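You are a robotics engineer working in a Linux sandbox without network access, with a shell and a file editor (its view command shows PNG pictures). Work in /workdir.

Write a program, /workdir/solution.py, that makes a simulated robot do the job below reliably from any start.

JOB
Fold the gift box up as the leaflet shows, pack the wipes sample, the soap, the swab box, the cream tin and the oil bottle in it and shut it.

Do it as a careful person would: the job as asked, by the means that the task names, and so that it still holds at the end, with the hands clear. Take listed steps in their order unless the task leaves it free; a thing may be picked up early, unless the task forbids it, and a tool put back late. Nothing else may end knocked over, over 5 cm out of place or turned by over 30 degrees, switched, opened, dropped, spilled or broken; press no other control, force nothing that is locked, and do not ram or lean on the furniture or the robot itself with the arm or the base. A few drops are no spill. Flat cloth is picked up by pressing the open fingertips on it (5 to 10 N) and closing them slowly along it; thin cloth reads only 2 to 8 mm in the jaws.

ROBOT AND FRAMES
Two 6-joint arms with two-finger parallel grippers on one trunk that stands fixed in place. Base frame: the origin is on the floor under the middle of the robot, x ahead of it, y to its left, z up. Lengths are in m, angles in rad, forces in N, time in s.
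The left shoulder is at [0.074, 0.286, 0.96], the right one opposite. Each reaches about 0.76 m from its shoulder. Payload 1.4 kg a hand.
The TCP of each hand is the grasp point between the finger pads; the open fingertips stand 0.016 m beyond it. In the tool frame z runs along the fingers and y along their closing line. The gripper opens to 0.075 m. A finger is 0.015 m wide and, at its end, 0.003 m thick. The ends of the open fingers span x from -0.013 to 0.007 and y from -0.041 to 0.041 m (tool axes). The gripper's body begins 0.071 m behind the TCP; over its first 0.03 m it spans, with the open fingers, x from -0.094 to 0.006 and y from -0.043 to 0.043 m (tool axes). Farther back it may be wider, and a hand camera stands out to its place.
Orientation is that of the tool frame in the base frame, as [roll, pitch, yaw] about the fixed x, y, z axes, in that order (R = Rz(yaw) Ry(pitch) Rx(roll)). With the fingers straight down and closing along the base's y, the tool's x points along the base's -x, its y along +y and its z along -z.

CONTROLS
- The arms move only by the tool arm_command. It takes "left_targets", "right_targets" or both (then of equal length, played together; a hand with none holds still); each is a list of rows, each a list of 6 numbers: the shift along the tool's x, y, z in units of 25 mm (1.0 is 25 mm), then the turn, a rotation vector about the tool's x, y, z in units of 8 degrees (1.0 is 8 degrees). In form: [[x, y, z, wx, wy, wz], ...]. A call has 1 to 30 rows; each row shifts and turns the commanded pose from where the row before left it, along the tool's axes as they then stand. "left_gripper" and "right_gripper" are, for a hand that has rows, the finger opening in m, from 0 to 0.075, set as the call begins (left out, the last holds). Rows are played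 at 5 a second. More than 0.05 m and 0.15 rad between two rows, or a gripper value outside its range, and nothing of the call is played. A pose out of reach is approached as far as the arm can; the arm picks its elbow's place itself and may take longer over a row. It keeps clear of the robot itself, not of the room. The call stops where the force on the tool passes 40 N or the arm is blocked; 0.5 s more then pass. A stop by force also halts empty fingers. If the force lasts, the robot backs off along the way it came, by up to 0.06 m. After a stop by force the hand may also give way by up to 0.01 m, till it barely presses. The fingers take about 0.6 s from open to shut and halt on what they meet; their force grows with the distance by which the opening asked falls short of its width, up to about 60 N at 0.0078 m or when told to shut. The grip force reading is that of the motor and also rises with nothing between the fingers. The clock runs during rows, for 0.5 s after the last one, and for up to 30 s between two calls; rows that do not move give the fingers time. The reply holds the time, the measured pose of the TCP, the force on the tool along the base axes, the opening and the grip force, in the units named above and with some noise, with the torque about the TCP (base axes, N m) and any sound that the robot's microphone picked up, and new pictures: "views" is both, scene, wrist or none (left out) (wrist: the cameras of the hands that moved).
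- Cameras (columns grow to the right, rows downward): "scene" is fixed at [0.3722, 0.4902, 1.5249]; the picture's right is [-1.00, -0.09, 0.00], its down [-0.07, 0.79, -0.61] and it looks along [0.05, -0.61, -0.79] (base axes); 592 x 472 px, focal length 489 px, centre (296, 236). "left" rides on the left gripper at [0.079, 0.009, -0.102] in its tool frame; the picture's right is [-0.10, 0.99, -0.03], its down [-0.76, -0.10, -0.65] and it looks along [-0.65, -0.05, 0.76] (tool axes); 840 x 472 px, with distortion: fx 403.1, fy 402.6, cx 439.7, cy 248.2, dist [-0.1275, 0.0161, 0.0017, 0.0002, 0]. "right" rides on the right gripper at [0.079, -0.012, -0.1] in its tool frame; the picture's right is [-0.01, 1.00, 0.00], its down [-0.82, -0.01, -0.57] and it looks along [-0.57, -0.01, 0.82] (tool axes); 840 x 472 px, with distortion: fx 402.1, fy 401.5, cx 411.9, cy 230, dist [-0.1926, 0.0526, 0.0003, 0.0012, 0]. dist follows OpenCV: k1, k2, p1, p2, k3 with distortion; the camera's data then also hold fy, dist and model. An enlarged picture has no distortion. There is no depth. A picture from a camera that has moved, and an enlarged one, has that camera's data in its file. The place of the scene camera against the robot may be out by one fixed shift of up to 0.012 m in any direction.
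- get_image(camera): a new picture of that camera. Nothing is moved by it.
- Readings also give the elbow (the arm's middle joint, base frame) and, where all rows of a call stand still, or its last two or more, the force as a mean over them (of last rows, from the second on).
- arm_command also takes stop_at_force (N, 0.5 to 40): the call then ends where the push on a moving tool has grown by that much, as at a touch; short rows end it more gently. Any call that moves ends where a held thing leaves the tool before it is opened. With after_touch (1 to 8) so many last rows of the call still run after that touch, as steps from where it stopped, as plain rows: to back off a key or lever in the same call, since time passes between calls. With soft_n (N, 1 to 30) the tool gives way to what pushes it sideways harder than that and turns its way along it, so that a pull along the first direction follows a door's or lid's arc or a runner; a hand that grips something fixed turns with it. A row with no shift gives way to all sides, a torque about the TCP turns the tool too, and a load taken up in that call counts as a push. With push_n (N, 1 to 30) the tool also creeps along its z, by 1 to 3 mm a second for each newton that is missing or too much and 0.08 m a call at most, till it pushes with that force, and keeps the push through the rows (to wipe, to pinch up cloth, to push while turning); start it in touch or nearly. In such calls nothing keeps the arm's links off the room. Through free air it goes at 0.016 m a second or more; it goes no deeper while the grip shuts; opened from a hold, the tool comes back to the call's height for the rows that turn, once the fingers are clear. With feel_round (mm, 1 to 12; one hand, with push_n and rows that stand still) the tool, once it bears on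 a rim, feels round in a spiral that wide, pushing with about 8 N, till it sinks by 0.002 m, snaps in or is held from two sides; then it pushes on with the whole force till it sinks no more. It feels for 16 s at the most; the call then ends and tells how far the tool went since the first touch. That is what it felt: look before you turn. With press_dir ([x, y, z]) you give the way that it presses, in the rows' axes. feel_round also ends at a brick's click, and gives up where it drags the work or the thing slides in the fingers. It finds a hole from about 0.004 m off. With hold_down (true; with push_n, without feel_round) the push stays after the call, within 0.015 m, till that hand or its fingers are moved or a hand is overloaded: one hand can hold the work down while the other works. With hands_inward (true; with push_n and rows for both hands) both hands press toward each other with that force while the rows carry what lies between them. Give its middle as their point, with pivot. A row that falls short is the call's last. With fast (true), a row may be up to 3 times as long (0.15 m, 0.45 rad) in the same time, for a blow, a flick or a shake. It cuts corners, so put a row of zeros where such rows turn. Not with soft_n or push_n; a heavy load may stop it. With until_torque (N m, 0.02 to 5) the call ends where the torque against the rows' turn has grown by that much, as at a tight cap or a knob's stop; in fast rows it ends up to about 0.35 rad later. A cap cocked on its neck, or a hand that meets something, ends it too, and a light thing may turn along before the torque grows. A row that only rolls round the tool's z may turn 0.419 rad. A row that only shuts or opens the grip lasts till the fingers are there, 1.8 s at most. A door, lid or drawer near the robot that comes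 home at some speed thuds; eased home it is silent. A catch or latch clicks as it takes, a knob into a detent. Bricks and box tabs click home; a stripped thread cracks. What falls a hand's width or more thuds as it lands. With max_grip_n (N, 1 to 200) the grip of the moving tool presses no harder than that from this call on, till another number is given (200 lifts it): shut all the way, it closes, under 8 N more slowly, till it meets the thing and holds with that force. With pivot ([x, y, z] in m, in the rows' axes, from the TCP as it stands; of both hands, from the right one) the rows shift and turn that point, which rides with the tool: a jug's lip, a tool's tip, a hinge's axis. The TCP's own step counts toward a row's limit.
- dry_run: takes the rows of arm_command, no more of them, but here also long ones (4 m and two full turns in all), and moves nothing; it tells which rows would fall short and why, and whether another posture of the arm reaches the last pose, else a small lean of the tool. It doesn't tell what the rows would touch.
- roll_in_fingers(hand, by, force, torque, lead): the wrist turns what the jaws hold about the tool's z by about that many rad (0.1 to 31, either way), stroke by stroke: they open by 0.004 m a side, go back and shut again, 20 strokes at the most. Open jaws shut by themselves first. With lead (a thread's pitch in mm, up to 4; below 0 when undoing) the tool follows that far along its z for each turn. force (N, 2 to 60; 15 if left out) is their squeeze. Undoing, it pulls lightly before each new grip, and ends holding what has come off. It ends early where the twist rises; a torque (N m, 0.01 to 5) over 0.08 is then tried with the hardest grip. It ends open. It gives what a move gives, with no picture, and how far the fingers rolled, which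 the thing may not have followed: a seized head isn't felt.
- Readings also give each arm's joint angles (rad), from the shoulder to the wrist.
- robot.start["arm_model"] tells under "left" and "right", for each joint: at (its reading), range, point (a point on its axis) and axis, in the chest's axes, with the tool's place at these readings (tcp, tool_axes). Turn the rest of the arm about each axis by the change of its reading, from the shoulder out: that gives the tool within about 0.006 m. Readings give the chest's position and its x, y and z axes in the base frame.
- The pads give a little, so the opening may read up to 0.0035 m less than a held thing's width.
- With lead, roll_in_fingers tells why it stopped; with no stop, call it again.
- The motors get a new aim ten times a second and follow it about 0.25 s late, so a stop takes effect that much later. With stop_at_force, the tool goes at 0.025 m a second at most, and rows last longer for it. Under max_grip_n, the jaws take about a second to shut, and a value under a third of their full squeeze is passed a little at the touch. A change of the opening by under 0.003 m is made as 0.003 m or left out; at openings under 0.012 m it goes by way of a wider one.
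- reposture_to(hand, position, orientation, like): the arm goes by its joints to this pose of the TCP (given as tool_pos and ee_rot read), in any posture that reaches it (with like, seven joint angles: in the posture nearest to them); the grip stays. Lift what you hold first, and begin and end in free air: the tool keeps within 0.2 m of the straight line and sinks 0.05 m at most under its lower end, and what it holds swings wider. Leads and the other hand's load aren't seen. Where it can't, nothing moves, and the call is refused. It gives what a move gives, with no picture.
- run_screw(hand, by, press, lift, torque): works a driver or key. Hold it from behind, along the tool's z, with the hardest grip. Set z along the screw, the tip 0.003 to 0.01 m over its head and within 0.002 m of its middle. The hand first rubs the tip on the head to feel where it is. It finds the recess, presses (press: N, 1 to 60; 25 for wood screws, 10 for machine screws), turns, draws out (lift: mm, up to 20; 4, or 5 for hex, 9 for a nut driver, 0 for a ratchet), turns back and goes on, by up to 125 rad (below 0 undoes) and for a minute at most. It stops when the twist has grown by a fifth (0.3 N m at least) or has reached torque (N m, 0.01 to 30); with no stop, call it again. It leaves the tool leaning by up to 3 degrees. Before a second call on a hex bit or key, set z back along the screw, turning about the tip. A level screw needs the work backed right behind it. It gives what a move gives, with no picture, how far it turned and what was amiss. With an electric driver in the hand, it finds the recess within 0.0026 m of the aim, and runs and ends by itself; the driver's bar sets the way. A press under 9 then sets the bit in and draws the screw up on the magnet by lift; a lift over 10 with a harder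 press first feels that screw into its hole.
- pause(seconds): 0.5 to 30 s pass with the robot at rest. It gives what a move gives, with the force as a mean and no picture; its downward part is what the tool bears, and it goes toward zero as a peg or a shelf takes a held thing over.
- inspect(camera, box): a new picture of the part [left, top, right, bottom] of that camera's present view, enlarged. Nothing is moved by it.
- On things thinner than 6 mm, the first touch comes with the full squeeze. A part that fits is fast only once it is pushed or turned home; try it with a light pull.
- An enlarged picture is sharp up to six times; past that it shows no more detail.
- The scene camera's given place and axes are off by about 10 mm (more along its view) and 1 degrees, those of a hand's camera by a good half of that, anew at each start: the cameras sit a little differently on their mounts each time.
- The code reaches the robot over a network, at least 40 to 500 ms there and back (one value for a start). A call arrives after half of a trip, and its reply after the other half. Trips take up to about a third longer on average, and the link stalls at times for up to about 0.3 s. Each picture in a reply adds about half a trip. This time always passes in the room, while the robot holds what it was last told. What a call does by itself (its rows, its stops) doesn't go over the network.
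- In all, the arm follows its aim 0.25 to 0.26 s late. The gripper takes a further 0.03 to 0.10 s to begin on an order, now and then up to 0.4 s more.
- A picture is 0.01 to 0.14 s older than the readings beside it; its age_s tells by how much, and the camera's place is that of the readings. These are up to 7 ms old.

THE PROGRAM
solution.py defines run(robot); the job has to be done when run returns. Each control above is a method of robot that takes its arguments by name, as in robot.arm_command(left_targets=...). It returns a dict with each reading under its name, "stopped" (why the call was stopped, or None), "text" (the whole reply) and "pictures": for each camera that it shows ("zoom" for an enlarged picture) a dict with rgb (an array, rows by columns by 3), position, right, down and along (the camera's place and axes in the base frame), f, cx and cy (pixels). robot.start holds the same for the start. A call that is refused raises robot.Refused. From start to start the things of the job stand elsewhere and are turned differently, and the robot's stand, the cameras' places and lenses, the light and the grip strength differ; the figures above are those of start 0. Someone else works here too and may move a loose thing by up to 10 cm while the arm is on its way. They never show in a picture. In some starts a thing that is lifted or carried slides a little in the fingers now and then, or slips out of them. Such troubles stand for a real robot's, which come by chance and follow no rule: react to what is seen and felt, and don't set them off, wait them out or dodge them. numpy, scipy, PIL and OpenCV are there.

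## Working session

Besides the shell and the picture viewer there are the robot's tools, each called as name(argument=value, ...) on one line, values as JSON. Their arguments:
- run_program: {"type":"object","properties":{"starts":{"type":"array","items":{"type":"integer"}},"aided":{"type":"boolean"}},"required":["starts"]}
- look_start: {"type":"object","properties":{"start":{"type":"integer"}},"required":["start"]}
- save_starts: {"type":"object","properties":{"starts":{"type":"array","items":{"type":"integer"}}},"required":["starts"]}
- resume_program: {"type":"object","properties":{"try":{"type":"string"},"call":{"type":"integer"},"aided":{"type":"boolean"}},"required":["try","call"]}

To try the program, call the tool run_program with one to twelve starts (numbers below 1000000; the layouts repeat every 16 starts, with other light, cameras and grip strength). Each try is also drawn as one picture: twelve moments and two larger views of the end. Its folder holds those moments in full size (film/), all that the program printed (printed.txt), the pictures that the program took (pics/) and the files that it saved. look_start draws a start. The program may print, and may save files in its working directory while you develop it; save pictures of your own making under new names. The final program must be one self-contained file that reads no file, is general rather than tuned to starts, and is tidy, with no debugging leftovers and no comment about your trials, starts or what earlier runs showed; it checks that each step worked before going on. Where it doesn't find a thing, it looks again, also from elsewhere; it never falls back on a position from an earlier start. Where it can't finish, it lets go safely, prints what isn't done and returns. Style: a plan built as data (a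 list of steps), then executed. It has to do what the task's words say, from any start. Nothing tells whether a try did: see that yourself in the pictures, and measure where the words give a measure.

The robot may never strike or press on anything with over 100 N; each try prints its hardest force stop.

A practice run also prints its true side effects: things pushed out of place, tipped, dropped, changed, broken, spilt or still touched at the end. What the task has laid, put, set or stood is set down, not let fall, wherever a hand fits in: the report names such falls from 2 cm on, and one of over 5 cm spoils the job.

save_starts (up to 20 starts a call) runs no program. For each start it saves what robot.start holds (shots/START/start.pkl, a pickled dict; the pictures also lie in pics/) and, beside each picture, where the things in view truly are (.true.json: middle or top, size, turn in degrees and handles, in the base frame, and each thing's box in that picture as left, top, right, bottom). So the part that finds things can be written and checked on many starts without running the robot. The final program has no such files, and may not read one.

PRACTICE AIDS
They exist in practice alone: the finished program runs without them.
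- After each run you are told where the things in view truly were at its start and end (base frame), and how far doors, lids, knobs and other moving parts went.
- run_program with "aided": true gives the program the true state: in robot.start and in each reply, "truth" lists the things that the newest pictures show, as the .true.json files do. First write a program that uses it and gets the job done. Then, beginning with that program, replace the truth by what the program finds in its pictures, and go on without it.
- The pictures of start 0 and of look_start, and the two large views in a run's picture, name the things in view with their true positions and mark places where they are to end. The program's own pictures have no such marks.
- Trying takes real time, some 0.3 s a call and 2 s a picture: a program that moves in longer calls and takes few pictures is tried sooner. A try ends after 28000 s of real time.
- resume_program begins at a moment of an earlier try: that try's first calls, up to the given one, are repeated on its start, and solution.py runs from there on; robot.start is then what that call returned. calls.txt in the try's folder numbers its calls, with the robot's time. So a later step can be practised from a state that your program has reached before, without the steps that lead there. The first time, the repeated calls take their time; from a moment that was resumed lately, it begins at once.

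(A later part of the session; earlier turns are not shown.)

run_program(starts=[3,5,6,12,15,0,8,13], aided=true)

```text
start 3: the program ran to its end; ended at 1753 s after 702 calls; force stops 1, the hardest at 40 N; side effects: none; picture: runs/074_start3/film.png
truly, at the start (base frame, m): gift box middle [0.291, 0.141, 0.743], turned -73.0 degrees; wipes sample middle [0.474, -0.17, 0.753], turned 150.0 degrees; gift box inside top [0.293, 0.142, 0.745], turned -73.0 degrees; soap middle [0.458, -0.061, 0.752], turned -16.0 degrees; swab box middle [0.32, -0.143, 0.751], turned 86.0 degrees; cream tin middle [0.258, -0.06, 0.753], turned 62.0 degrees; oil bottle middle [0.362, -0.076, 0.751], turned -20.0 degrees; gift box right front ear middle [0.247, -0.023, 0.743], turned to -0.0 degrees (shut 90.0, open 0.0); gift box right side middle [0.333, 0.003, 0.743], turned to -0.0 degrees (shut 90.0, open 0.0); gift box back wall middle [0.374, 0.166, 0.743], turned to -0.0 degrees (shut 90.0, open 0.0); gift box front wall middle [0.208, 0.116, 0.743], turned to -0.0 degrees (shut 90.0, open 0.0); gift box wall top middle [0.183, 0.109, 0.743], turned to -0.0 degrees (shut 90.0, open 0.0); gift box inner wall middle [0.159, 0.101, 0.743], turned to -0.0 degrees (shut 90.0, open 0.0); gift box right back ear middle [0.415, 0.028, 0.743], turned to 0.0 degrees (shut 90.0, open 0.0); gift box left side middle [0.25, 0.279, 0.743], turned to 0.0 degrees (shut 90.0, open 0.0); gift box lid middle [0.452, 0.19, 0.743], turned to -0.0 degrees (shut 90.0, open 0.0)
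truly, at the end (base frame, m): gift box middle [0.343, 0.196, 0.744], turned 17.0 degrees; wipes sample middle [0.474, -0.17, 0.753], turned 150.0 degrees; soap middle [0.496, -0.08, 0.752], turned -62.0 degrees; cream tin middle [0.257, -0.103, 0.751], turned 74.0 degrees; tub nozzle middle [0.253, 0.533, 0.755], turned -97.0 degrees; gift box lid flap middle [0.27, 0.43, 0.744], turned to 0.1 degrees (shut 90.0, open 0.0); wipes roll middle [0.285, 0.692, 0.783], turned -44.0 degrees; gift box lid middle [0.293, 0.357, 0.744], turned to 0.0 degrees (shut 90.0, open 0.0); tub nozzle middle [0.368, 0.628, 0.755], turned -60.0 degrees; gift box left lid wing middle [0.165, 0.319, 0.744], turned to 0.7 degrees (shut 90.0, open 0.0); wipes roll middle [0.387, 0.722, 0.783], turned -67.0 degrees; gift box right lid wing middle [0.419, 0.399, 0.744], turned to 0.5 degrees (shut 90.0, open 0.0); gift box back wall middle [0.317, 0.279, 0.744], turned to -0.0 degrees (shut 90.0, open 0.0); gift box left back ear middle [0.227, 0.221, 0.772], turned to 93.6 degrees (shut 90.0, open 0.0); gift box right back ear middle [0.423, 0.285, 0.772], turned to 90.2 degrees (shut 90.0, open 0.0); gift box left side middle [0.222, 0.158, 0.765], turned to 74.6 degrees (shut 90.0, open 0.0)
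truly, parts that move: gift box right front ear turns from 90 (shut) to 0 (open) degrees: -0 at the start, -0.8 to 155.6 on the way, 93.3 at the end; gift box right side turns from 90 (shut) to 0 (open) degrees: -0 at the start, -0 to 132.3 on the way, 74.4 at the end; gift box back wall turns from 90 (shut) to 0 (open) degrees: -0 at the start, -4.6 to 0.3 on the way, -0 at the end; gift box front wall turns from 90 (shut) to 0 (open) degrees: -0 at the start, -0 to 106.7 on the way, 61.7 at the end; gift box wall top turns from 90 (shut) to 0 (open) degrees: -0 at the start, -0 to 13.2 on the way, 1.5 at the end; gift box inner wall turns from 90 (shut) to 0 (open) degrees: -0 at the start, -0 to 87.2 on the way, 49.7 at the end; gift box right back ear turns from 90 (shut) to 0 (open) degrees: 0 at the start, 0 to 158.1 on the way, 90.2 at the end; gift box left side turns from 90 (shut) to 0 (open) degrees: 0 at the start, -0.1 to 132.3 on the way, 74.6 at the end

start 5: the program ran to its end; ended at 850 s after 347 calls; force stops 0; side effects: gift is still touched; gift front is still touched; gift roll is still touched; picture: runs/074_start5/film.png
truly, at the start (base frame, m): gift box middle [0.394, 0.336, 0.741], turned -9.0 degrees; wipes sample middle [0.413, -0.049, 0.75], turned -55.0 degrees; gift box inside top [0.394, 0.337, 0.742], turned -9.0 degrees; soap middle [0.509, -0.054, 0.749], turned -83.0 degrees; swab box middle [0.396, 0.087, 0.748], turned 14.0 degrees; cream tin middle [0.468, -0.131, 0.748], turned 13.0 degrees; oil bottle middle [0.253, -0.049, 0.748], turned 116.0 degrees; gift box wall top middle [0.376, 0.225, 0.741], turned to 0.0 degrees (shut 90.0, open 0.0); gift box inner wall middle [0.372, 0.2, 0.741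], turned to 0.0 degrees (shut 90.0, open 0.0); gift box front wall middle [0.38, 0.25, 0.741], turned to -0.1 degrees (shut 90.0, open 0.0); gift box left front ear middle [0.237, 0.27, 0.741], turned to -0.0 degrees (shut 90.0, open 0.0); gift box left side middle [0.251, 0.358, 0.741], turned to -0.0 degrees (shut 90.0, open 0.0); gift box right front ear middle [0.522, 0.225, 0.741], turned to -0.0 degrees (shut 90.0, open 0.0); gift box back wall middle [0.407, 0.421, 0.741], turned to -0.0 degrees (shut 90.0, open 0.0); gift box right side middle [0.536, 0.313, 0.741], turned to -0.0 degrees (shut 90.0, open 0.0); gift box left back ear middle [0.265, 0.443, 0.741], turned to 0.0 degrees (shut 90.0, open 0.0)
truly, at the end (base frame, m): gift box middle [0.261, 0.201, 0.82], turned -114.0 degrees; wipes sample middle [0.401, -0.118, 0.75], turned -103.0 degrees; gift box inside top [0.263, 0.2, 0.821], turned -114.0 degrees; soap middle [0.509, -0.054, 0.749], turned -83.0 degrees; swab box middle [0.534, 0.042, 0.748], turned -140.0 degrees; cream tin middle [0.468, -0.131, 0.748], turned 13.0 degrees; oil bottle middle [0.525, -0.138, 0.748], turned 84.0 degrees; gift box left front ear middle [0.241, 0.369, 0.823], turned to -0.0 degrees (shut 90.0, open 0.0); tub nozzle middle [0.28, 0.604, 0.752], turned -126.0 degrees; gift box inner wall middle [0.144, 0.26, 0.865], turned to 1.3 degrees (shut 90.0, open 0.0); gift box left side middle [0.317, 0.332, 0.796], turned to -4.0 degrees (shut 90.0, open 0.0); gift box wall top middle [0.165, 0.249, 0.856], turned to 1.3 degrees (shut 90.0, open 0.0); gift box front wall middle [0.187, 0.238, 0.847], turned to 1.5 degrees (shut 90.0, open 0.0); wipes roll middle [0.331, 0.765, 0.781], turned -58.0 degrees; gift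 box left back ear middle [0.392, 0.296, 0.777], turned to 16.9 degrees (shut 90.0, open 0.0); tub nozzle middle [0.425, 0.661, 0.752], turned -33.0 degrees
truly, parts that move: gift box wall top turns from 90 (shut) to 0 (open) degrees: 0 at the start, -0.3 to 1.4 on the way, 1.3 at the end; gift box inner wall turns from 90 (shut) to 0 (open) degrees: 0 at the start, 0 to 2.5 on the way, 1.3 at the end; gift box front wall turns from 90 (shut) to 0 (open) degrees: -0.1 at the start, -4.9 to 3.8 on the way, 1.5 at the end; gift box left front ear turns from 90 (shut) to 0 (open) degrees: -0 at the start, -0 to 0.1 on the way, -0 at the end; gift box left side turns from 90 (shut) to 0 (open) degrees: -0 at the start, -28.5 to 61.7 on the way, -4 at the end; gift box right front ear turns from 90 (shut) to 0 (open) degrees: -0 at the start, -0 to 37.6 on the way, 13.7 at the end; gift box back wall turns from 90 (shut) to 0 (open) degrees: -0 at the start, -4.8 to 12.4 on the way, 2.8 at the end; gift box right side turns from 90 (shut) to 0 (open) degrees: -0 at the start, -0 to 112.5 on the way, 64.5 at the end

start 6: the program ran to its end; ended at 1773 s after 639 calls; force stops 1, the hardest at 40 N; side effects: none; picture: runs/074_start6/film.png
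truly, at the start (base frame, m): gift box middle [0.375, 0.277, 0.742], turned -118.0 degrees; wipes sample middle [0.588, -0.012, 0.751], turned -67.0 degrees; gift box inside top [0.376, 0.276, 0.743], turned -118.0 degrees; soap middle [0.496, -0.166, 0.75], turned 112.0 degrees; swab box middle [0.416, -0.08, 0.749], turned 53.0 degrees; cream tin middle [0.345, -0.12, 0.749], turned 113.0 degrees; oil bottle middle [0.597, -0.119, 0.749], turned 11.0 degrees; gift box right side middle [0.307, 0.149, 0.742], turned to -0.0 degrees (shut 90.0, open 0.0); gift box right front ear middle [0.228, 0.191, 0.742], turned to -0.0 degrees (shut 90.0, open 0.0); gift box right back ear middle [0.383, 0.109, 0.742], turned to 0.0 degrees (shut 90.0, open 0.0); gift box front wall middle [0.298, 0.318, 0.742], turned to -0.1 degrees (shut 90.0, open 0.0); gift box wall top middle [0.275, 0.33, 0.742], turned to 0.0 degrees (shut 90.0, open 0.0); gift box inner wall middle [0.253, 0.341, 0.742], turned to 0.0 degrees (shut 90.0, open 0.0); gift box back wall middle [0.451, 0.236, 0.742], turned to -0.0 degrees (shut 90.0, open 0.0); gift box right lid wing middle [0.463, 0.079, 0.742], turned to 0.0 degrees (shut 90.0, open 0.0); gift box lid middle [0.523, 0.198, 0.742], turned to 0.1 degrees (shut 90.0, open 0.0)
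truly, at the end (base frame, m): gift box middle [0.354, 0.137, 0.742], turned 175.0 degrees; soap middle [0.496, -0.166, 0.75], turned 112.0 degrees; swab box middle [0.419, -0.208, 0.749], turned 25.0 degrees; cream tin middle [0.306, -0.213, 0.749], turned 35.0 degrees; tub nozzle middle [0.282, 0.515, 0.753], turned -109.0 degrees; tub nozzle middle [0.418, 0.509, 0.753], turned -125.0 degrees; wipes roll middle [0.458, 0.663, 0.782], turned -145.0 degrees; tub nozzle middle [0.483, 0.543, 0.753], turned -136.0 degrees; gift box right front ear middle [0.254, 0.205, 0.775], turned to 94.2 degrees (shut 90.0, open 0.0); gift box inner wall middle [0.361, 0.217, 0.808], turned to 48.4 degrees (shut 90.0, open 0.0); gift box wall top middle [0.362, 0.224, 0.785], turned to 1.4 degrees (shut 90.0, open 0.0); gift box front wall middle [0.361, 0.211, 0.762], turned to 61.9 degrees (shut 90.0, open 0.0); gift box right side middle [0.223, 0.149, 0.762], turned to 63.9 degrees (shut 90.0, open 0.0)
truly, parts that move: gift box right side turns from 90 (shut) to 0 (open) degrees: -0 at the start, -0 to 132.1 on the way, 63.9 at the end; gift box right front ear turns from 90 (shut) to 0 (open) degrees: -0 at the start, -0 to 157.3 on the way, 94.2 at the end; gift box right back ear turns from 90 (shut) to 0 (open) degrees: 0 at the start, -0.8 to 154.9 on the way, 92.1 at the end; gift box front wall turns from 90 (shut) to 0 (open) degrees: -0.1 at the start, -4.4 to 106.2 on the way, 61.9 at the end; gift box wall top turns from 90 (shut) to 0 (open) degrees: 0 at the start, 0 to 13.2 on the way, 1.4 at the end; gift box inner wall turns from 90 (shut) to 0 (open) degrees: 0 at the start, 0 to 84.6 on the way, 48.4 at the end; gift box back wall turns from 90 (shut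) to 0 (open) degrees: -0 at the start, -4.2 to 0.9 on the way, -0 at the end; gift box right lid wing turns from 90 (shut) to 0 (open) degrees: 0 at the start, 0 to 0.6 on the way, 0.5 at the end

start 12: the program ran to its end; ended at 2137 s after 729 calls; force stops 0; side effects: none; picture: runs/074_start12/film.png
truly, at the start (base frame, m): gift box middle [0.418, 0.302, 0.748], turned -73.0 degrees; wipes sample middle [0.454, -0.078, 0.757], turned 75.0 degrees; gift box inside top [0.42, 0.302, 0.749], turned -73.0 degrees; soap middle [0.464, 0.017, 0.756], turned 16.0 degrees; swab box middle [0.276, -0.136, 0.755], turned -108.0 degrees; cream tin middle [0.353, -0.214, 0.755], turned -71.0 degrees; oil bottle middle [0.36, 0.036, 0.755], turned 110.0 degrees; gift box right front ear middle [0.376, 0.138, 0.748], turned to -0.0 degrees (shut 90.0, open 0.0); gift box front wall middle [0.335, 0.276, 0.748], turned to -0.1 degrees (shut 90.0, open 0.0); gift box wall top middle [0.31, 0.268, 0.748], turned to 0.0 degrees (shut 90.0, open 0.0); gift box inner wall middle [0.286, 0.26, 0.748], turned to 0.0 degrees (shut 90.0, open 0.0); gift box right side middle [0.461, 0.164, 0.748], turned to -0.0 degrees (shut 90.0, open 0.0); gift box right back ear middle [0.543, 0.19, 0.748], turned to 0.0 degrees (shut 90.0, open 0.0); gift box back wall middle [0.501, 0.328, 0.748], turned to -0.0 degrees (shut 90.0, open 0.0); gift box left front ear middle [0.29, 0.412, 0.748], turned to -0.0 degrees (shut 90.0, open 0.0); gift box left side middle [0.375, 0.439, 0.748], turned to -0.0 degrees (shut 90.0, open 0.0)
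truly, at the end (base frame, m): gift box middle [0.344, 0.161, 0.748], turned 21.0 degrees; wipes sample middle [0.454, -0.078, 0.757], turned 75.0 degrees; gift box inside top [0.343, 0.163, 0.749], turned 21.0 degrees; soap middle [0.464, 0.017, 0.756], turned 16.0 degrees; swab box middle [0.431, -0.202, 0.755], turned -73.0 degrees; oil bottle middle [0.261, 0.49, 0.755], turned 178.0 degrees; tub nozzle middle [0.233, 0.561, 0.759], turned -141.0 degrees; gift box lid flap middle [0.256, 0.39, 0.748], turned to 0.1 degrees (shut 90.0, open 0.0); tub nozzle middle [0.361, 0.538, 0.759], turned -65.0 degrees; gift box lid middle [0.284, 0.318, 0.748], turned to -0.1 degrees (shut 90.0, open 0.0); gift box left lid wing middle [0.158, 0.273, 0.748], turned to 0.9 degrees (shut 90.0, open 0.0); gift box right lid wing middle [0.408, 0.369, 0.748], turned to 0.5 degrees (shut 90.0, open 0.0); gift box back wall middle [0.313, 0.242, 0.748], turned to 0.0 degrees (shut 90.0, open 0.0); gift box left back ear middle [0.229, 0.18, 0.775], turned to 93.8 degrees (shut 90.0, open 0.0); gift box right back ear middle [0.417, 0.252, 0.775], turned to 94.5 degrees (shut 90.0, open 0.0); gift box left side middle [0.226, 0.116, 0.77], turned to 78.6 degrees (shut 90.0, open 0.0)
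truly, parts that move: gift box right front ear turns from 90 (shut) to 0 (open) degrees: -0 at the start, -0.8 to 156.5 on the way, 90 at the end; gift box front wall turns from 90 (shut) to 0 (open) degrees: -0.1 at the start, -0.1 to 93.7 on the way, 53.7 at the end; gift box wall top turns from 90 (shut) to 0 (open) degrees: 0 at the start, 0 to 60.6 on the way, 34.3 at the end; gift box inner wall turns from 90 (shut) to 0 (open) degrees: 0 at the start, 0 to 127.3 on the way, 71.9 at the end; gift box right side turns from 90 (shut) to 0 (open) degrees: -0 at the start, -0.1 to 132.4 on the way, 79.1 at the end; gift box right back ear turns from 90 (shut) to 0 (open) degrees: 0 at the start, -0.2 to 158.9 on the way, 94.5 at the end; gift box back wall turns from 90 (shut) to 0 (open) degrees: -0 at the start, -3.9 to 1.4 on the way, 0 at the end; gift box left front ear turns from 90 (shut) to 0 (open) degrees: -0 at the start, -0.5 to 155.2 on the way, 90.2 at the end

start 15: the program ran to its end; ended at 2203 s after 881 calls; force stops 0; side effects: none; picture: runs/074_start15/film.png
truly, at the start (base frame, m): gift box middle [0.504, 0.162, 0.734], turned -27.0 degrees; wipes sample middle [0.599, -0.13, 0.744], turned 57.0 degrees; gift box inside top [0.505, 0.163, 0.736], turned -27.0 degrees; soap middle [0.446, -0.121, 0.743], turned 105.0 degrees; swab box middle [0.428, -0.211, 0.742], turned 97.0 degrees; cream tin middle [0.283, -0.092, 0.742], turned -160.0 degrees; oil bottle middle [0.389, -0.02, 0.742], turned 103.0 degrees; gift box left front ear middle [0.335, 0.147, 0.735], turned to -0.0 degrees (shut 90.0, open 0.0); gift box left side middle [0.375, 0.227, 0.734], turned to -0.0 degrees (shut 90.0, open 0.0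); gift box inner wall middle [0.441, 0.039, 0.734], turned to 0.0 degrees (shut 90.0, open 0.0); gift box wall top middle [0.453, 0.061, 0.734], turned to 0.0 degrees (shut 90.0, open 0.0); gift box front wall middle [0.465, 0.084, 0.734], turned to -0.1 degrees (shut 90.0, open 0.0); gift box left back ear middle [0.414, 0.304, 0.734], turned to 0.0 degrees (shut 90.0, open 0.0); gift box back wall middle [0.543, 0.239, 0.734], turned to -0.0 degrees (shut 90.0, open 0.0); gift box right front ear middle [0.592, 0.017, 0.735], turned to -0.0 degrees (shut 90.0, open 0.0)
truly, at the end (base frame, m): gift box middle [0.335, 0.065, 0.734], turned -13.0 degrees; gift box inside top [0.335, 0.066, 0.736], turned -13.0 degrees; tub nozzle middle [0.452, 0.49, 0.746], turned -100.0 degrees
truly, parts that move: gift box left front ear turns from 90 (shut) to 0 (open) degrees: -0 at the start, -0.5 to 155.3 on the way, 89.6 at the end; gift box left side turns from 90 (shut) to 0 (open) degrees: -0 at the start, -0.1 to 131.9 on the way, 89.8 at the end; gift box inner wall turns from 90 (shut) to 0 (open) degrees: 0 at the start, 0 to 110.2 on the way, 95.2 at the end; gift box wall top turns from 90 (shut) to 0 (open) degrees: 0 at the start, 0 to 94.7 on the way, 83.8 at the end; gift box front wall turns from 90 (shut) to 0 (open) degrees: -0.1 at the start, -4.5 to 91.2 on the way, 89.4 at the end; gift box left back ear turns from 90 (shut) to 0 (open) degrees: 0 at the start, 0 to 158.4 on the way, 89.5 at the end; gift box back wall turns from 90 (shut) to 0 (open) degrees: -0 at the start, -4 to 90.7 on the way, 87.5 at the end; gift box right front ear turns from 90 (shut) to 0 (open) degrees: -0 at the start, -0 to 156.3 on the way, 89.6 at the end

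start 0: the program ran to its end; ended at 1673 s after 674 calls; force stops 0; side effects: tt nozzle0 was pushed out of place; picture: runs/074_start0/film.png
truly, at the start (base frame, m): gift box middle [0.414, 0.071, 0.737], turned -87.0 degrees; wipes sample middle [0.337, -0.27, 0.747], turned 70.0 degrees; gift box inside top [0.416, 0.071, 0.739], turned -87.0 degrees; soap middle [0.511, -0.357, 0.746], turned 128.0 degrees; swab box middle [0.572, -0.136, 0.745], turned 70.0 degrees; cream tin middle [0.36, -0.189, 0.745], turned 3.0 degrees; oil bottle middle [0.437, -0.3, 0.745], turned 75.0 degrees; gift box inner wall middle [0.276, 0.064, 0.737], turned to 0.0 degrees (shut 90.0, open 0.0); gift box wall top middle [0.301, 0.065, 0.737], turned to 0.0 degrees (shut 90.0, open 0.0); gift box front wall middle [0.327, 0.067, 0.737], turned to -0.1 degrees (shut 90.0, open 0.0); gift box right front ear middle [0.332, -0.077, 0.737], turned to -0.0 degrees (shut 90.0, open 0.0); gift box left front ear middle [0.318, 0.21, 0.737], turned to -0.0 degrees (shut 90.0, open 0.0); gift box right side middle [0.421, -0.073, 0.737], turned to -0.0 degrees (shut 90.0, open 0.0); gift box left side middle [0.407, 0.215, 0.737], turned to -0.0 degrees (shut 90.0, open 0.0); gift box back wall middle [0.501, 0.075, 0.737], turned to -0.0 degrees (shut 90.0, open 0.0); gift box right back ear middle [0.507, -0.069, 0.737], turned to 0.0 degrees (shut 90.0, open 0.0)
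truly, at the end (base frame, m): gift box middle [0.377, 0.19, 0.737], turned 9.0 degrees; wipes sample middle [0.337, -0.27, 0.747], turned 70.0 degrees; gift box inside top [0.377, 0.192, 0.739], turned 9.0 degrees; soap middle [0.511, -0.357, 0.746], turned 128.0 degrees; swab box middle [0.572, -0.136, 0.745], turned 70.0 degrees; cream tin middle [0.36, -0.189, 0.745], turned 3.0 degrees; oil bottle middle [0.437, -0.3, 0.745], turned 75.0 degrees; gift box lid flap middle [0.34, 0.432, 0.737], turned to 0.0 degrees (shut 90.0, open 0.0); gift box left lid wing middle [0.219, 0.339, 0.737], turned to 0.6 degrees (shut 90.0, open 0.0); tub nozzle middle [0.421, 0.484, 0.749], turned 177.0 degrees; gift box lid middle [0.352, 0.356, 0.737], turned to 0.0 degrees (shut 90.0, open 0.0); gift box left back ear middle [0.262, 0.233, 0.768], turned to 92.2 degrees (shut 90.0, open 0.0); gift box back wall middle [0.364, 0.276, 0.737], turned to -0.0 degrees (shut 90.0, open 0.0); tub nozzle middle [0.512, 0.46, 0.749], turned -113.0 degrees; gift box right lid wing middle [0.483, 0.379, 0.737], turned to 0.6 degrees (shut 90.0, open 0.0); gift box left side middle [0.248, 0.17, 0.758], turned to 65.7 degrees (shut 90.0, open 0.0)
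truly, parts that move: gift box inner wall turns from 90 (shut) to 0 (open) degrees: 0 at the start, 0 to 91 on the way, 52 at the end; gift box wall top turns from 90 (shut) to 0 (open) degrees: 0 at the start, 0 to 13.2 on the way, 1.5 at the end; gift box front wall turns from 90 (shut) to 0 (open) degrees: -0.1 at the start, -0.1 to 109.3 on the way, 63.5 at the end; gift box right front ear turns from 90 (shut) to 0 (open) degrees: -0 at the start, -0.9 to 156.5 on the way, 93.8 at the end; gift box left front ear turns from 90 (shut) to 0 (open) degrees: -0 at the start, -0.8 to 153.7 on the way, 92 at the end; gift box right side turns from 90 (shut) to 0 (open) degrees: -0 at the start, -0.1 to 132.1 on the way, 66.1 at the end; gift box left side turns from 90 (shut) to 0 (open) degrees: -0 at the start, -0.1 to 132.2 on the way, 65.7 at the end; gift box back wall turns from 90 (shut) to 0 (open) degrees: -0 at the start, -4.2 to 0.2 on the way, -0 at the end

start 8: the program ran to its end; ended at 1595 s after 683 calls; force stops 0; side effects: gift on the floor; picture: runs/074_start8/film.png
truly, at the start (base frame, m): gift box middle [0.485, 0.191, 0.736], turned 108.0 degrees; wipes sample middle [0.638, -0.014, 0.745], turned 174.0 degrees; gift box inside top [0.484, 0.19, 0.738], turned 108.0 degrees; soap middle [0.504, -0.229, 0.744], turned 45.0 degrees; swab box middle [0.553, -0.115, 0.743], turned 104.0 degrees; cream tin middle [0.461, -0.123, 0.743], turned -162.0 degrees; oil bottle middle [0.354, -0.14, 0.743], turned 111.0 degrees; gift box lid middle [0.325, 0.139, 0.736], turned to 0.1 degrees (shut 90.0, open 0.0); gift box lid flap middle [0.252, 0.116, 0.736], turned to -0.0 degrees (shut 90.0, open 0.0); gift box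 left lid wing middle [0.363, 0.011, 0.736], turned to 0.0 degrees (shut 90.0, open 0.0); gift box back wall middle [0.403, 0.164, 0.736], turned to -0.0 degrees (shut 90.0, open 0.0); gift box left back ear middle [0.447, 0.027, 0.736], turned to 0.0 degrees (shut 90.0, open 0.0); gift box right lid wing middle [0.282, 0.266, 0.736], turned to 0.0 degrees (shut 90.0, open 0.0); gift box right back ear middle [0.359, 0.301, 0.736], turned to 0.0 degrees (shut 90.0, open 0.0); gift box left side middle [0.529, 0.053, 0.736], turned to -0.0 degrees (shut 90.0, open 0.0); gift box right side middle [0.441, 0.328, 0.736], turned to -0.0 degrees (shut 90.0, open 0.0)
truly, at the end (base frame, m): wipes sample middle [0.638, -0.014, 0.745], turned 174.0 degrees; soap middle [0.477, -0.234, 0.744], turned -47.0 degrees; swab box middle [0.342, -0.227, 0.743], turned 168.0 degrees; cream tin middle [0.461, -0.123, 0.743], turned -162.0 degrees; oil bottle middle [0.354, -0.14, 0.743], turned 111.0 degrees; tub nozzle middle [0.541, 0.492, 0.747], turned -32.0 degrees
truly, parts that move: gift box lid turns from 90 (shut) to 0 (open) degrees: 0.1 at the start, -0.6 to 0.3 on the way, -0.5 at the end; gift box lid flap turns from 90 (shut) to 0 (open) degrees: -0 at the start, -0 to -0 on the way, 0 at the end; gift box left lid wing turns from 90 (shut) to 0 (open) degrees: 0 at the start, 0 to 0.6 on the way, 0.6 at the end; gift box back wall turns from 90 (shut) to 0 (open) degrees: -0 at the start, -0.5 to 0.7 on the way, -0.2 at the end; gift box left back ear turns from 90 (shut) to 0 (open) degrees: 0 at the start, -0.6 to 157.6 on the way, 93.9 at the end; gift box right lid wing turns from 90 (shut) to 0 (open) degrees: 0 at the start, 0 to 0.7 on the way, 0.6 at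 the end; gift box right back ear turns from 90 (shut) to 0 (open) degrees: 0 at the start, -1 to 157.9 on the way, 93.9 at the end; gift box left side turns from 90 (shut) to 0 (open) degrees: -0 at the start, -0 to 132.2 on the way, 79 at the end

start 13: the program ran to its end; ended at 330 s after 151 calls; force stops 0; side effects: none; picture: runs/074_start13/film.png
truly, at the start (base frame, m): gift box middle [0.291, 0.201, 0.734], turned 73.0 degrees; wipes sample middle [0.411, -0.113, 0.743], turned -112.0 degrees; gift box inside top [0.289, 0.201, 0.735], turned 73.0 degrees; soap middle [0.268, -0.093, 0.742], turned -177.0 degrees; swab box middle [0.544, 0.1, 0.741], turned 82.0 degrees; cream tin middle [0.328, -0.17, 0.741], turned 130.0 degrees; oil bottle middle [0.565, -0.001, 0.741], turned -36.0 degrees; gift box front wall middle [0.373, 0.175, 0.734], turned to -0.1 degrees (shut 90.0, open 0.0); gift box wall top middle [0.398, 0.167, 0.734], turned to 0.0 degrees (shut 90.0, open 0.0); gift box inner wall middle [0.422, 0.16, 0.734], turned to 0.0 degrees (shut 90.0, open 0.0); gift box left front ear middle [0.333, 0.037, 0.734], turned to -0.0 degrees (shut 90.0, open 0.0); gift box right front ear middle [0.419, 0.312, 0.734], turned to -0.0 degrees (shut 90.0, open 0.0); gift box left side middle [0.248, 0.063, 0.734], turned to -0.0 degrees (shut 90.0, open 0.0); gift box back wall middle [0.208, 0.227, 0.734], turned to -0.0 degrees (shut 90.0, open 0.0); gift box right side middle [0.333, 0.339, 0.734], turned to -0.0 degrees (shut 90.0, open 0.0); gift box left back ear middle [0.166, 0.089, 0.734], turned to 0.0 degrees (shut 90.0, open 0.0)
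truly, at the end (base frame, m): gift box middle [0.291, 0.201, 0.734], turned 73.0 degrees; wipes sample middle [0.411, -0.113, 0.743], turned -112.0 degrees; gift box inside top [0.289, 0.201, 0.735], turned 73.0 degrees; soap middle [0.268, -0.093, 0.742], turned -177.0 degrees; swab box middle [0.544, 0.1, 0.741], turned 82.0 degrees; cream tin middle [0.328, -0.17, 0.741], turned 130.0 degrees; oil bottle middle [0.565, -0.001, 0.741], turned -36.0 degrees; gift box right lid wing middle [0.167, 0.379, 0.734], turned to 0.0 degrees (shut 90.0, open 0.0); gift box right back ear middle [0.251, 0.364, 0.734], turned to 0.0 degrees (shut 90.0, open 0.0); gift box right side middle [0.333, 0.339, 0.734], turned to -0.0 degrees (shut 90.0, open 0.0); gift box lid middle [0.13, 0.251, 0.734], turned to 0.1 degrees (shut 90.0, open 0.0); gift box back wall middle [0.208, 0.227, 0.734], turned to -0.0 degrees (shut 90.0, open 0.0); gift box right front ear middle [0.419, 0.312, 0.734], turned to -0.0 degrees (shut 90.0, open 0.0)
truly, parts that move: gift box front wall turns from 90 (shut) to 0 (open) degrees: -0.1 at the start, -0.1 to -0.1 on the way, -0.1 at the end; gift box wall top turns from 90 (shut) to 0 (open) degrees: 0 at the start, 0 to 0 on the way, 0 at the end; gift box inner wall turns from 90 (shut) to 0 (open) degrees: 0 at the start, 0 to 0 on the way, 0 at the end; gift box left front ear turns from 90 (shut) to 0 (open) degrees: -0 at the start, -0 to -0 on the way, -0 at the end; gift box right front ear turns from 90 (shut) to 0 (open) degrees: -0 at the start, -0 to -0 on the way, -0 at the end; gift box left side turns from 90 (shut) to 0 (open) degrees: -0 at the start, -0 to -0 on the way, -0 at the end; gift box back wall turns from 90 (shut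) to 0 (open) degrees: -0 at the start, -0 to -0 on the way, -0 at the end; gift box right side turns from 90 (shut) to 0 (open) degrees: -0 at the start, -0 to -0 on the way, -0 at the end
```

```bash
cd /workdir
for s in 5 13 8; do echo "== $s"; grep -h "^[STM]" runs/074_start$s/out.txt | cut -c1-120 | head -48; done
```

```text
== 5
S survey [383,336,-9] 738.3 20 5
M slide left [383,336,-9] -> [363,316,-9] 4s
S 59-85 rs bend [369,327,-6] rfe=15
M aside swab box [384,90,-165] [516,69,45]
S 85-117 rs lever [370,327,-7] rs=26
M slide left [370,327,-7] -> [310,287,-7] 4s
S 117-145 rs stand [331,288,-4] rs=66
M slide left [331,288,-4] -> [391,368,-44] 5s
S 145-174 ls bend [383,364,-43] lbe=14
S 174-189 ls lever [277,125,-73] bw=-5 ls=8 lbe=7 FAILED
M slide left [277,125,-73] -> [237,245,-113] 6s
T   trouble: the fingers do not hold what they should
S 189-203 ls bend [269,221,-129] bw=2 ls=-1 lbe=14
M aside wipes sample [403,-49,-54] [388,-87,-37]
T   trouble: the fingers do not hold what they should
S 203-233 ls lever [233,181,-151] bw=-1 ls=-14 lbe=35 FAILED
M aside wipes sample [388,-87,-37] [388,-116,-106]
M aside oil bottle [241,-47,117] [514,-137,83]
T   trouble: the fingers do not hold what they should
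S 233-271 ls lever [239,253,-120] bw=3 ls=-22 lbe=32 FAILED
T   trouble: the fingers do not hold what they should
S 271-285 ls lever [248,245,-110] ls=-4 lbe=16 FAILED
T   trouble: the fingers do not hold what they should
S 285-299 ls lever [262,252,-108]  FAILED
S 299-314 ls lever [259,231,-109]  FAILED
S 314-329 ls lever [255,211,-110]  FAILED
S 329-345 ls lever [248,202,-114] ls=-4 FAILED
S end ['left side'] clock 850.0 real 876 cpu 103 MB 311
== 13
S survey [405,232,170] 780.7 4 1
T   trouble: there is no room for it
S 68-76 ls bend [405,232,170]  FAILED
T   trouble: there is no room for it
S 76-83 ls bend [405,232,170]  FAILED
T   trouble: there is no room for it
S 83-90 ls bend [405,232,170]  FAILED
T   trouble: there is no room for it
S 90-97 ls bend [405,232,170]  FAILED
T   trouble: there is no room for it
S 97-104 ls bend [405,232,170]  FAILED
T   trouble: there is no room for it
S 104-113 ls bend [405,232,170]  FAILED
T   trouble: there is no room for it
S 113-123 ls bend [405,232,170]  FAILED
T   trouble: there is no room for it
S 123-132 ls bend [405,232,170]  FAILED
T   trouble: there is no room for it
S 132-141 ls bend [405,232,170]  FAILED
T   trouble: there is no room for it
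S 141-148 ls bend [405,232,170]  FAILED
S end ['left side'] clock 329.4 real 154 cpu 46 MB 317
== 8
S survey [495,189,108] 731.2 20 5
S 59-73 rs bend [494,189,108] rfe=14
M slide left [494,189,108] -> [474,209,108] 4s
S 73-103 rs lever [478,198,107] rs=26
S 103-120 rs stand [478,196,106] rs=65
M slide left [478,196,106] -> [438,196,76] 6s
S 120-148 ls bend [439,194,76] lfe=14
S 148-164 ls lever [441,196,77] ls=26
S 164-180 ls stand [446,196,76] ls=65
S 180-196 left side's crease press [447,202,76] ls=79
S 196-211 right side's crease press [445,198,75] rs=79 rfe=9
M slide left [445,198,75] -> [445,198,45] 10s
S 211-241 rbe turn [449,202,46] rbe=95
M slide left [449,202,46] -> [449,202,136] 9s
S 241-269 rfe turn [445,198,132] rfe=94
M slide left [445,198,132] -> [425,198,112] 11s
S 269-300 lbe turn [433,192,111] lbe=95
M slide left [433,192,111] -> [413,132,71] 9s
S 300-330 lfe turn [414,130,72] lfe=94
M slide left [414,130,72] -> [454,130,32] 7s
S 330-360 fw start [455,131,33] fw=24
M aside soap [513,-231,-135] [482,-235,133]
T   trouble: a move ended early (stopped in row 7 (right hand): the held thing left the tool; the commanded pose is now 
S 360-390 fw push [455,131,33]  FAILED
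M aside swab box [561,-117,-75] [348,-230,-13]
S 390-421 fw push [455,131,33] fw=42
M slide left [455,131,33] -> [415,71,33] 6s
S 421-450 fw bend [408,77,33] fw=34 wt=59
T   trouble: the fingers do not hold what they should
S 450-475 fw tuck [389,111,33] fw=52 FAILED
T   trouble: the fingers do not hold what they should
S 475-501 fw tuck [370,142,33]  FAILED
T   trouble: the fingers do not hold what they should
S 501-527 fw tuck [352,173,32]  FAILED
T   trouble: the fingers do not hold what they should
S 527-553 fw tuck [446,-5,-16] rs=61 FAILED
M aside cream tin [470,-125,0] [470,-125,0]
T   trouble: the fingers do not hold what they should
S 553-585 fw tuck [446,-5,-16]  FAILED
M aside cream tin [470,-125,0] [470,-125,0]
T   trouble: the fingers do not hold what they should
S 585-617 fw tuck [446,-5,-16]  FAILED
M aside cream tin [470,-125,0] [470,-125,0]
T   trouble: the fingers do not hold what they should
S 617-649 fw tuck [446,-5,-16]  FAILED
M aside cream tin [470,-125,0] [470,-125,0]
T   trouble: the fingers do not hold what they should
S 649-681 fw tuck [446,-5,-16]  FAILED
```

```bash
cd /workdir && dev/step '074_start8' 'fw tuck' 14 2 | cut -c1-130; dev/step '074_start15' 'fw tuck' 24 3 | cut -c1-130; dev/step '074_start5' 'ls lever' 9 1 | cut -c1-130;  grep -h "^[ST]" runs/074_start15/out.txt | grep -E "FAIL|^T|lid|bend" | cut -c1-120
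```

```text
074_start8
 way right [0,-150,75] z [-3,-7,7] y [-10,2,-2] q [15,68,-44,64,49,-8]
 454 2 l d[-1,5,-2] 1deg F[-1,-6,-22] o0.0 g44
 455 3 r d[3,-2,4] 1deg F[-1,1,0] o46.0 g0
 456 4 r d[-1,2,-7] 2deg F[-2,2,-13] o46.4 g3 fw=91 wt=90 iw=6 lfe=117 rs=92 rfe=115
 457 5 r d[0,2,-1] 0deg F[3,1,0] o46.0 g0 fw=79 wt=71 iw=2 lfe=94 rs=79 rfe=93
 458 6 r d[0,3,-7] 0deg F[-1,1,-6] o46.0 g2 fw=90 wt=90 iw=6 lfe=112 rs=92 rfe=111
 459 7 r d[-1,10,10] 4deg F[3,0,-20] o46.4 g3 wt=89 iw=10
 460 8 r d[0,5,17] 4deg F[2,3,-20] o32.0 g33 wt=87 iw=14 lfe=110 rfe=109
 461 9 r d[2,0,27] 2deg F[4,2,-20] o16.8 g17 wt=92 iw=6
 462 10 r d[2,-7,40] 1deg F[5,3,-22] o27.7 g0
 464 11 r d[6,-8,43] 2deg F[5,3,-13] o0.0 g44 fw=78 wt=81 iw=1 lfe=92 rs=83 rfe=91
T trouble: the fingers do not hold what they should
S 450-475 fw tuck [389,111,33] fw=52 FAILED
074_start8
 way right [0,-150,75] z [-3,-7,7] y [-10,2,-2] q [19,63,-34,55,48,-2]
 480 2 l d[0,5,-2] 1deg F[0,-4,-19] o0.0 g44 fw=51 wt=59 rs=79 [380,112,736,33,0]
 481 3 r d[1,0,4] 0deg F[-1,0,0] o46.0 g0
 482 4 r d[-2,-4,-6] 1deg F[0,2,-12] o46.4 g2 fw=92 wt=89 iw=5 lfe=112 rs=91 rfe=112
 483 5 r d[-2,3,0] 0deg F[0,2,-2] o46.0 g0 fw=81 wt=69 iw=2 lfe=95 rs=79 rfe=95
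 484 6 r d[-2,3,-8] 1deg F[0,1,-8] o46.0 g2 fw=91 wt=90 iw=7 lfe=111 rs=92 rfe=111
 485 7 r d[-2,10,10] 4deg F[2,-1,-19] o46.4 g3 wt=88 iw=11
 486 8 r d[-1,4,18] 3deg F[3,3,-20] o30.4 g23 wt=86 iw=15 lfe=109 rfe=109
 487 9 r d[0,0,27] 2deg F[5,2,-18] o16.0 g13 wt=91 iw=6
 488 10 r d[1,-8,40] 1deg F[7,4,-21] o27.7 g0
 490 11 r d[5,2,43] 2deg F[4,1,-15] o0.0 g44 fw=89 wt=86 iw=1 lfe=104 rs=88 rfe=103
T trouble: the fingers do not hold what they should
S 475-501 fw tuck [370,142,33] FAILED
074_start15
 way left [-129,0,28] z [0,-3,9] y [0,9,3] q [-31,30,37,21,18,108]
 438 1 l d[3,-3,8] 1deg F[2,2,-4] o30.2 g0 fw=24 wt=72 iw=3
 439 2 l d[3,-3,6] 1deg F[0,0,-3] o4.9 g0 fw=22 wt=67 ls=88 [477,116,736,-51,1]
 440 3 l d[2,3,7] 1deg F[0,0,-2] o2.3 g28 wt=64 rfe=92 [442,89,736,-18,2]
 441 4 l d[-2,1,2] 1deg F[0,0,1] o30.4 g0 fw=33 wt=51 iw=1 ls=79 [449,94,735,-17,0]
M slide right [459,88,-17] -> [459,68,-17] 10s
 way right [-129,0,28] z [0,-3,9] y [0,-9,-3] q [57,53,-15,33,8,-17]
 452 1 r d[-5,-3,1] 1deg F[0,2,0] o30.2 g0
 453 2 r d[-6,-2,0] 1deg F[0,0,0] o5.2 g1 ls=83
 454 3 r d[-4,-1,1] 0deg F[1,-1,-1] o2.3 g29 ls=90 [446,77,735,-17,0]
 455 4 r d[-5,2,-1] 0deg F[0,-2,-1] o30.2 g0 ls=79
 way right [0,-150,75] z [-3,-7,7] y [-10,2,-2] q [18,25,46,-22,27,50]
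 466 2 l d[0,4,-1] 2deg F[2,-1,-17] o0.0 g42
 467 3 r d[-5,-4,-1] 0deg F[2,1,-2] o45.5 g0
 468 4 r d[-6,-5,-8] 1deg F[2,1,-11] o46.1 g2 fw=85 wt=95 iw=7 ls=92 lfe=107 rfe=108
 469 5 r d[-6,-2,-1] 0deg F[2,3,-1] o45.5 g0 fw=79 wt=68 iw=3 ls=79 lfe=93 rfe=94
 470 6 r d[-5,-1,-4] 1deg F[0,1,-5] o45.8 g1 fw=87 wt=88 iw=6 ls=89 lfe=108 rfe=108
 471 7 r d[-7,5,9] 3deg F[2,4,-21] o45.8 g2 wt=92 iw=10 ls=92
 472 8 r d[-6,3,16] 3deg F[2,6,-21] o32.2 g32 wt=88 iw=16 lfe=107 rfe=107
 473 9 r d[-6,-1,26] 2deg F[2,5,-20] o18.6 g27 wt=91 iw=10
 474 10 r d[-5,-7,39] 1deg F[3,6,-21] o28.1 g0
 476 11 r d[-2,3,43] 2deg F[2,3,-17] o0.0 g40 fw=91 wt=82 iw=2 ls=87 lfe=104 rfe=104
T trouble: the fingers do not hold what they should
S 435-487 fw tuck [467,106,-17] fw=52 FAILED
074_start15
M slide right [467,106,-17] -> [447,86,-7] 6s
 way right [-129,0,28] z [0,-3,9] y [0,-9,-3] q [57,57,-24,38,8,-16]
 491 1 r d[-4,-3,3] 1deg F[0,2,0] o29.9 g0 fw=52 wt=55 ls=79 lfe=93 rfe=94 [456,112,734,-17,0]
 492 2 r d[-4,0,3] 1deg F[0,0,-1] o2.3 g48 ls=90 [453,113,734,-17,0]
 493 3 r d[-2,5,3] 1deg F[0,0,-2] o2.3 g29 ls=89 [437,97,734,-7,0]
 494 4 r d[-4,-1,0] 0deg F[0,-2,0] o30.2 g0 ls=79
 way right [0,-150,75] z [-3,-7,7] y [-10,2,-2] q [18,30,34,-13,33,41]
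 505 2 l d[-1,5,-1] 2deg F[0,-2,-18] o0.0 g38
 506 3 r d[-6,-2,1] 1deg F[1,1,-1] o46.1 g0
 507 4 r d[-6,-4,-9] 1deg F[1,2,-12] o46.4 g2 fw=89 wt=92 iw=8 lfe=108 rs=92 rfe=108
 508 5 r d[-7,0,-1] 0deg F[0,2,0] o46.1 g0 fw=80 wt=65 iw=4 lfe=93 rs=79 rfe=94
 509 6 r d[-7,0,-5] 1deg F[1,0,-5] o46.4 g2 fw=88 wt=87 iw=8 lfe=107 rs=89 rfe=107
 510 7 r d[-8,5,8] 3deg F[2,2,-21] o46.4 g2 wt=90 iw=11 rs=92
 511 8 r d[-8,4,15] 4deg F[2,5,-19] o31.9 g31 wt=85 iw=21 lfe=106 rfe=106
 512 9 r d[-7,1,25] 2deg F[2,5,-20] o20.0 g32 iw=22
 513 10 r d[-6,-1,37] 2deg F[3,5,-18] o27.8 g0 fw=90 wt=87 iw=17
 515 11 r d[-3,7,43] 2deg F[2,2,-15] o0.0 g42 fw=91 wt=84 iw=8 rs=89
T trouble: the fingers do not hold what they should
S 487-526 fw tuck [451,129,-8] iw=8 FAILED
074_start15
 533 4 r d[-6,-1,-4] 0deg F[0,0,0] o30.2 g0 ls=79
 way right [0,-150,75] z [-3,-7,7] y [-10,2,-2] q [19,35,24,-3,38,34]
 545 2 l d[-1,5,-1] 1deg F[0,0,-16] o0.0 g42
 546 3 r d[-5,0,0] 0deg F[0,0,-1] o45.5 g0
 547 4 r d[-8,-2,-9] 1deg F[2,1,-11] o46.1 g2 fw=87 wt=90 iw=15 lfe=105 rs=92 rfe=105
 548 5 r d[-7,2,-2] 1deg F[1,3,-2] o45.5 g0 fw=79 wt=65 iw=10 lfe=93 rs=79 rfe=94
 549 6 r d[-7,1,-6] 1deg F[0,0,-4] o45.8 g1 fw=86 wt=85 iw=14 lfe=106 rs=89 rfe=106
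 550 7 r d[-9,8,7] 4deg F[1,2,-20] o45.8 g2 wt=88 iw=18 lfe=104 rs=92 rfe=104
 551 8 r d[-8,4,11] 2deg F[2,2,-16] o27.3 g15 fw=91 wt=53 iw=75 lfe=102 rfe=102
 552 9 r d[-7,-2,0] 1deg F[2,2,-9] o14.5 g6 fw=89 wt=76 iw=94 lfe=90 rs=90 rfe=90
 553 10 r d[-11,-7,-2] 2deg F[2,2,-7] o28.4 g0 wt=79 iw=87 ls=89
 555 11 r d[-9,0,0] 2deg F[0,-2,0] o8.4 g55 fw=90 wt=71 iw=109
 556 12 r d[-7,1,-7] 1deg F[-2,-2,1] o12.5 g0 wt=70
 557 13 r d[-6,1,-5] 1deg F[-1,-1,0] o8.7 g26
 heard click, click
 559 14 r d[-11,-5,-8] 2deg F[2,0,-28] o9.0 g27 wt=80 iw=100
 560 15 r d[-5,0,3] 1deg F[4,2,0] o9.0 g28
 561 16 r d[-2,-1,-5] 1deg F[-1,-1,0] o18.0 g0
 564 18 r d[-9,-1,-9] 1deg F[1,2,-28] o0.0 g42 wt=88 iw=90
 564 19 r d[-29,-1,-9] 1deg F[1,2,-28] o0.0 g42
 564 20 r d[11,-1,-9] 1deg F[1,2,-28] o0.0 g42
 565 21 r d[-4,-4,-7] 0deg F[1,0,1] o0.0 g42
 566 22 l d[-3,-1,-1] 0deg F[-1,0,1] o0.0 g42
S 526-573 fw tuck [431,114,2] fw=89 wt=89 iw=90 ls=89 lfe=90 rs=89 rfe=90
074_start5
 way left [-145,87,2] z [0,-2,10] y [0,-10,-2] q [39,34,24,18,4,-12]
 177 1 l d[0,-1,2] 0deg F[1,2,0] o56.1 g0
 178 2 l d[0,1,1] 0deg F[0,0,0] o38.7 g18 [395,363,741,-43,0]
 180 3 l d[-2,0,2] 0deg F[0,0,0] o38.7 g18 ls=62 lbe=13 [393,365,743,-43,1]
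 181 4 l d[-1,1,2] 1deg F[-1,-1,-1] o38.7 g17 ls=26 [393,364,741,-43,0]
 182 5 l d[-6,-1,-2] 1deg F[0,-1,0] o53.7 g0 bw=-1 ls=23 lbe=11 [410,351,761,-42,8]
S 174-189 ls lever [277,125,-73] bw=-5 ls=8 lbe=7 FAILED
T   trouble: the oil bottle is not where it should be
S 57-69 rs bend [515,156,-27]  FAILED
T   trouble: the fingers do not hold what they should
S 69-84 rs bend [515,156,-27]  FAILED
S 84-124 rs bend [359,180,-23] rfe=14
S 170-197 ls bend [429,136,-51] lbe=14
S 419-435 fw bend [482,112,-48] fw=35 wt=54
T   trouble: the fingers do not hold what they should
S 435-487 fw tuck [467,106,-17] fw=52 FAILED
T   trouble: the fingers do not hold what they should
S 487-526 fw tuck [451,129,-8] iw=8 FAILED
S 843-879 lid shut [345,60,-14] bw=88 lid=96 flap=84 lbe=90 rbe=90
```

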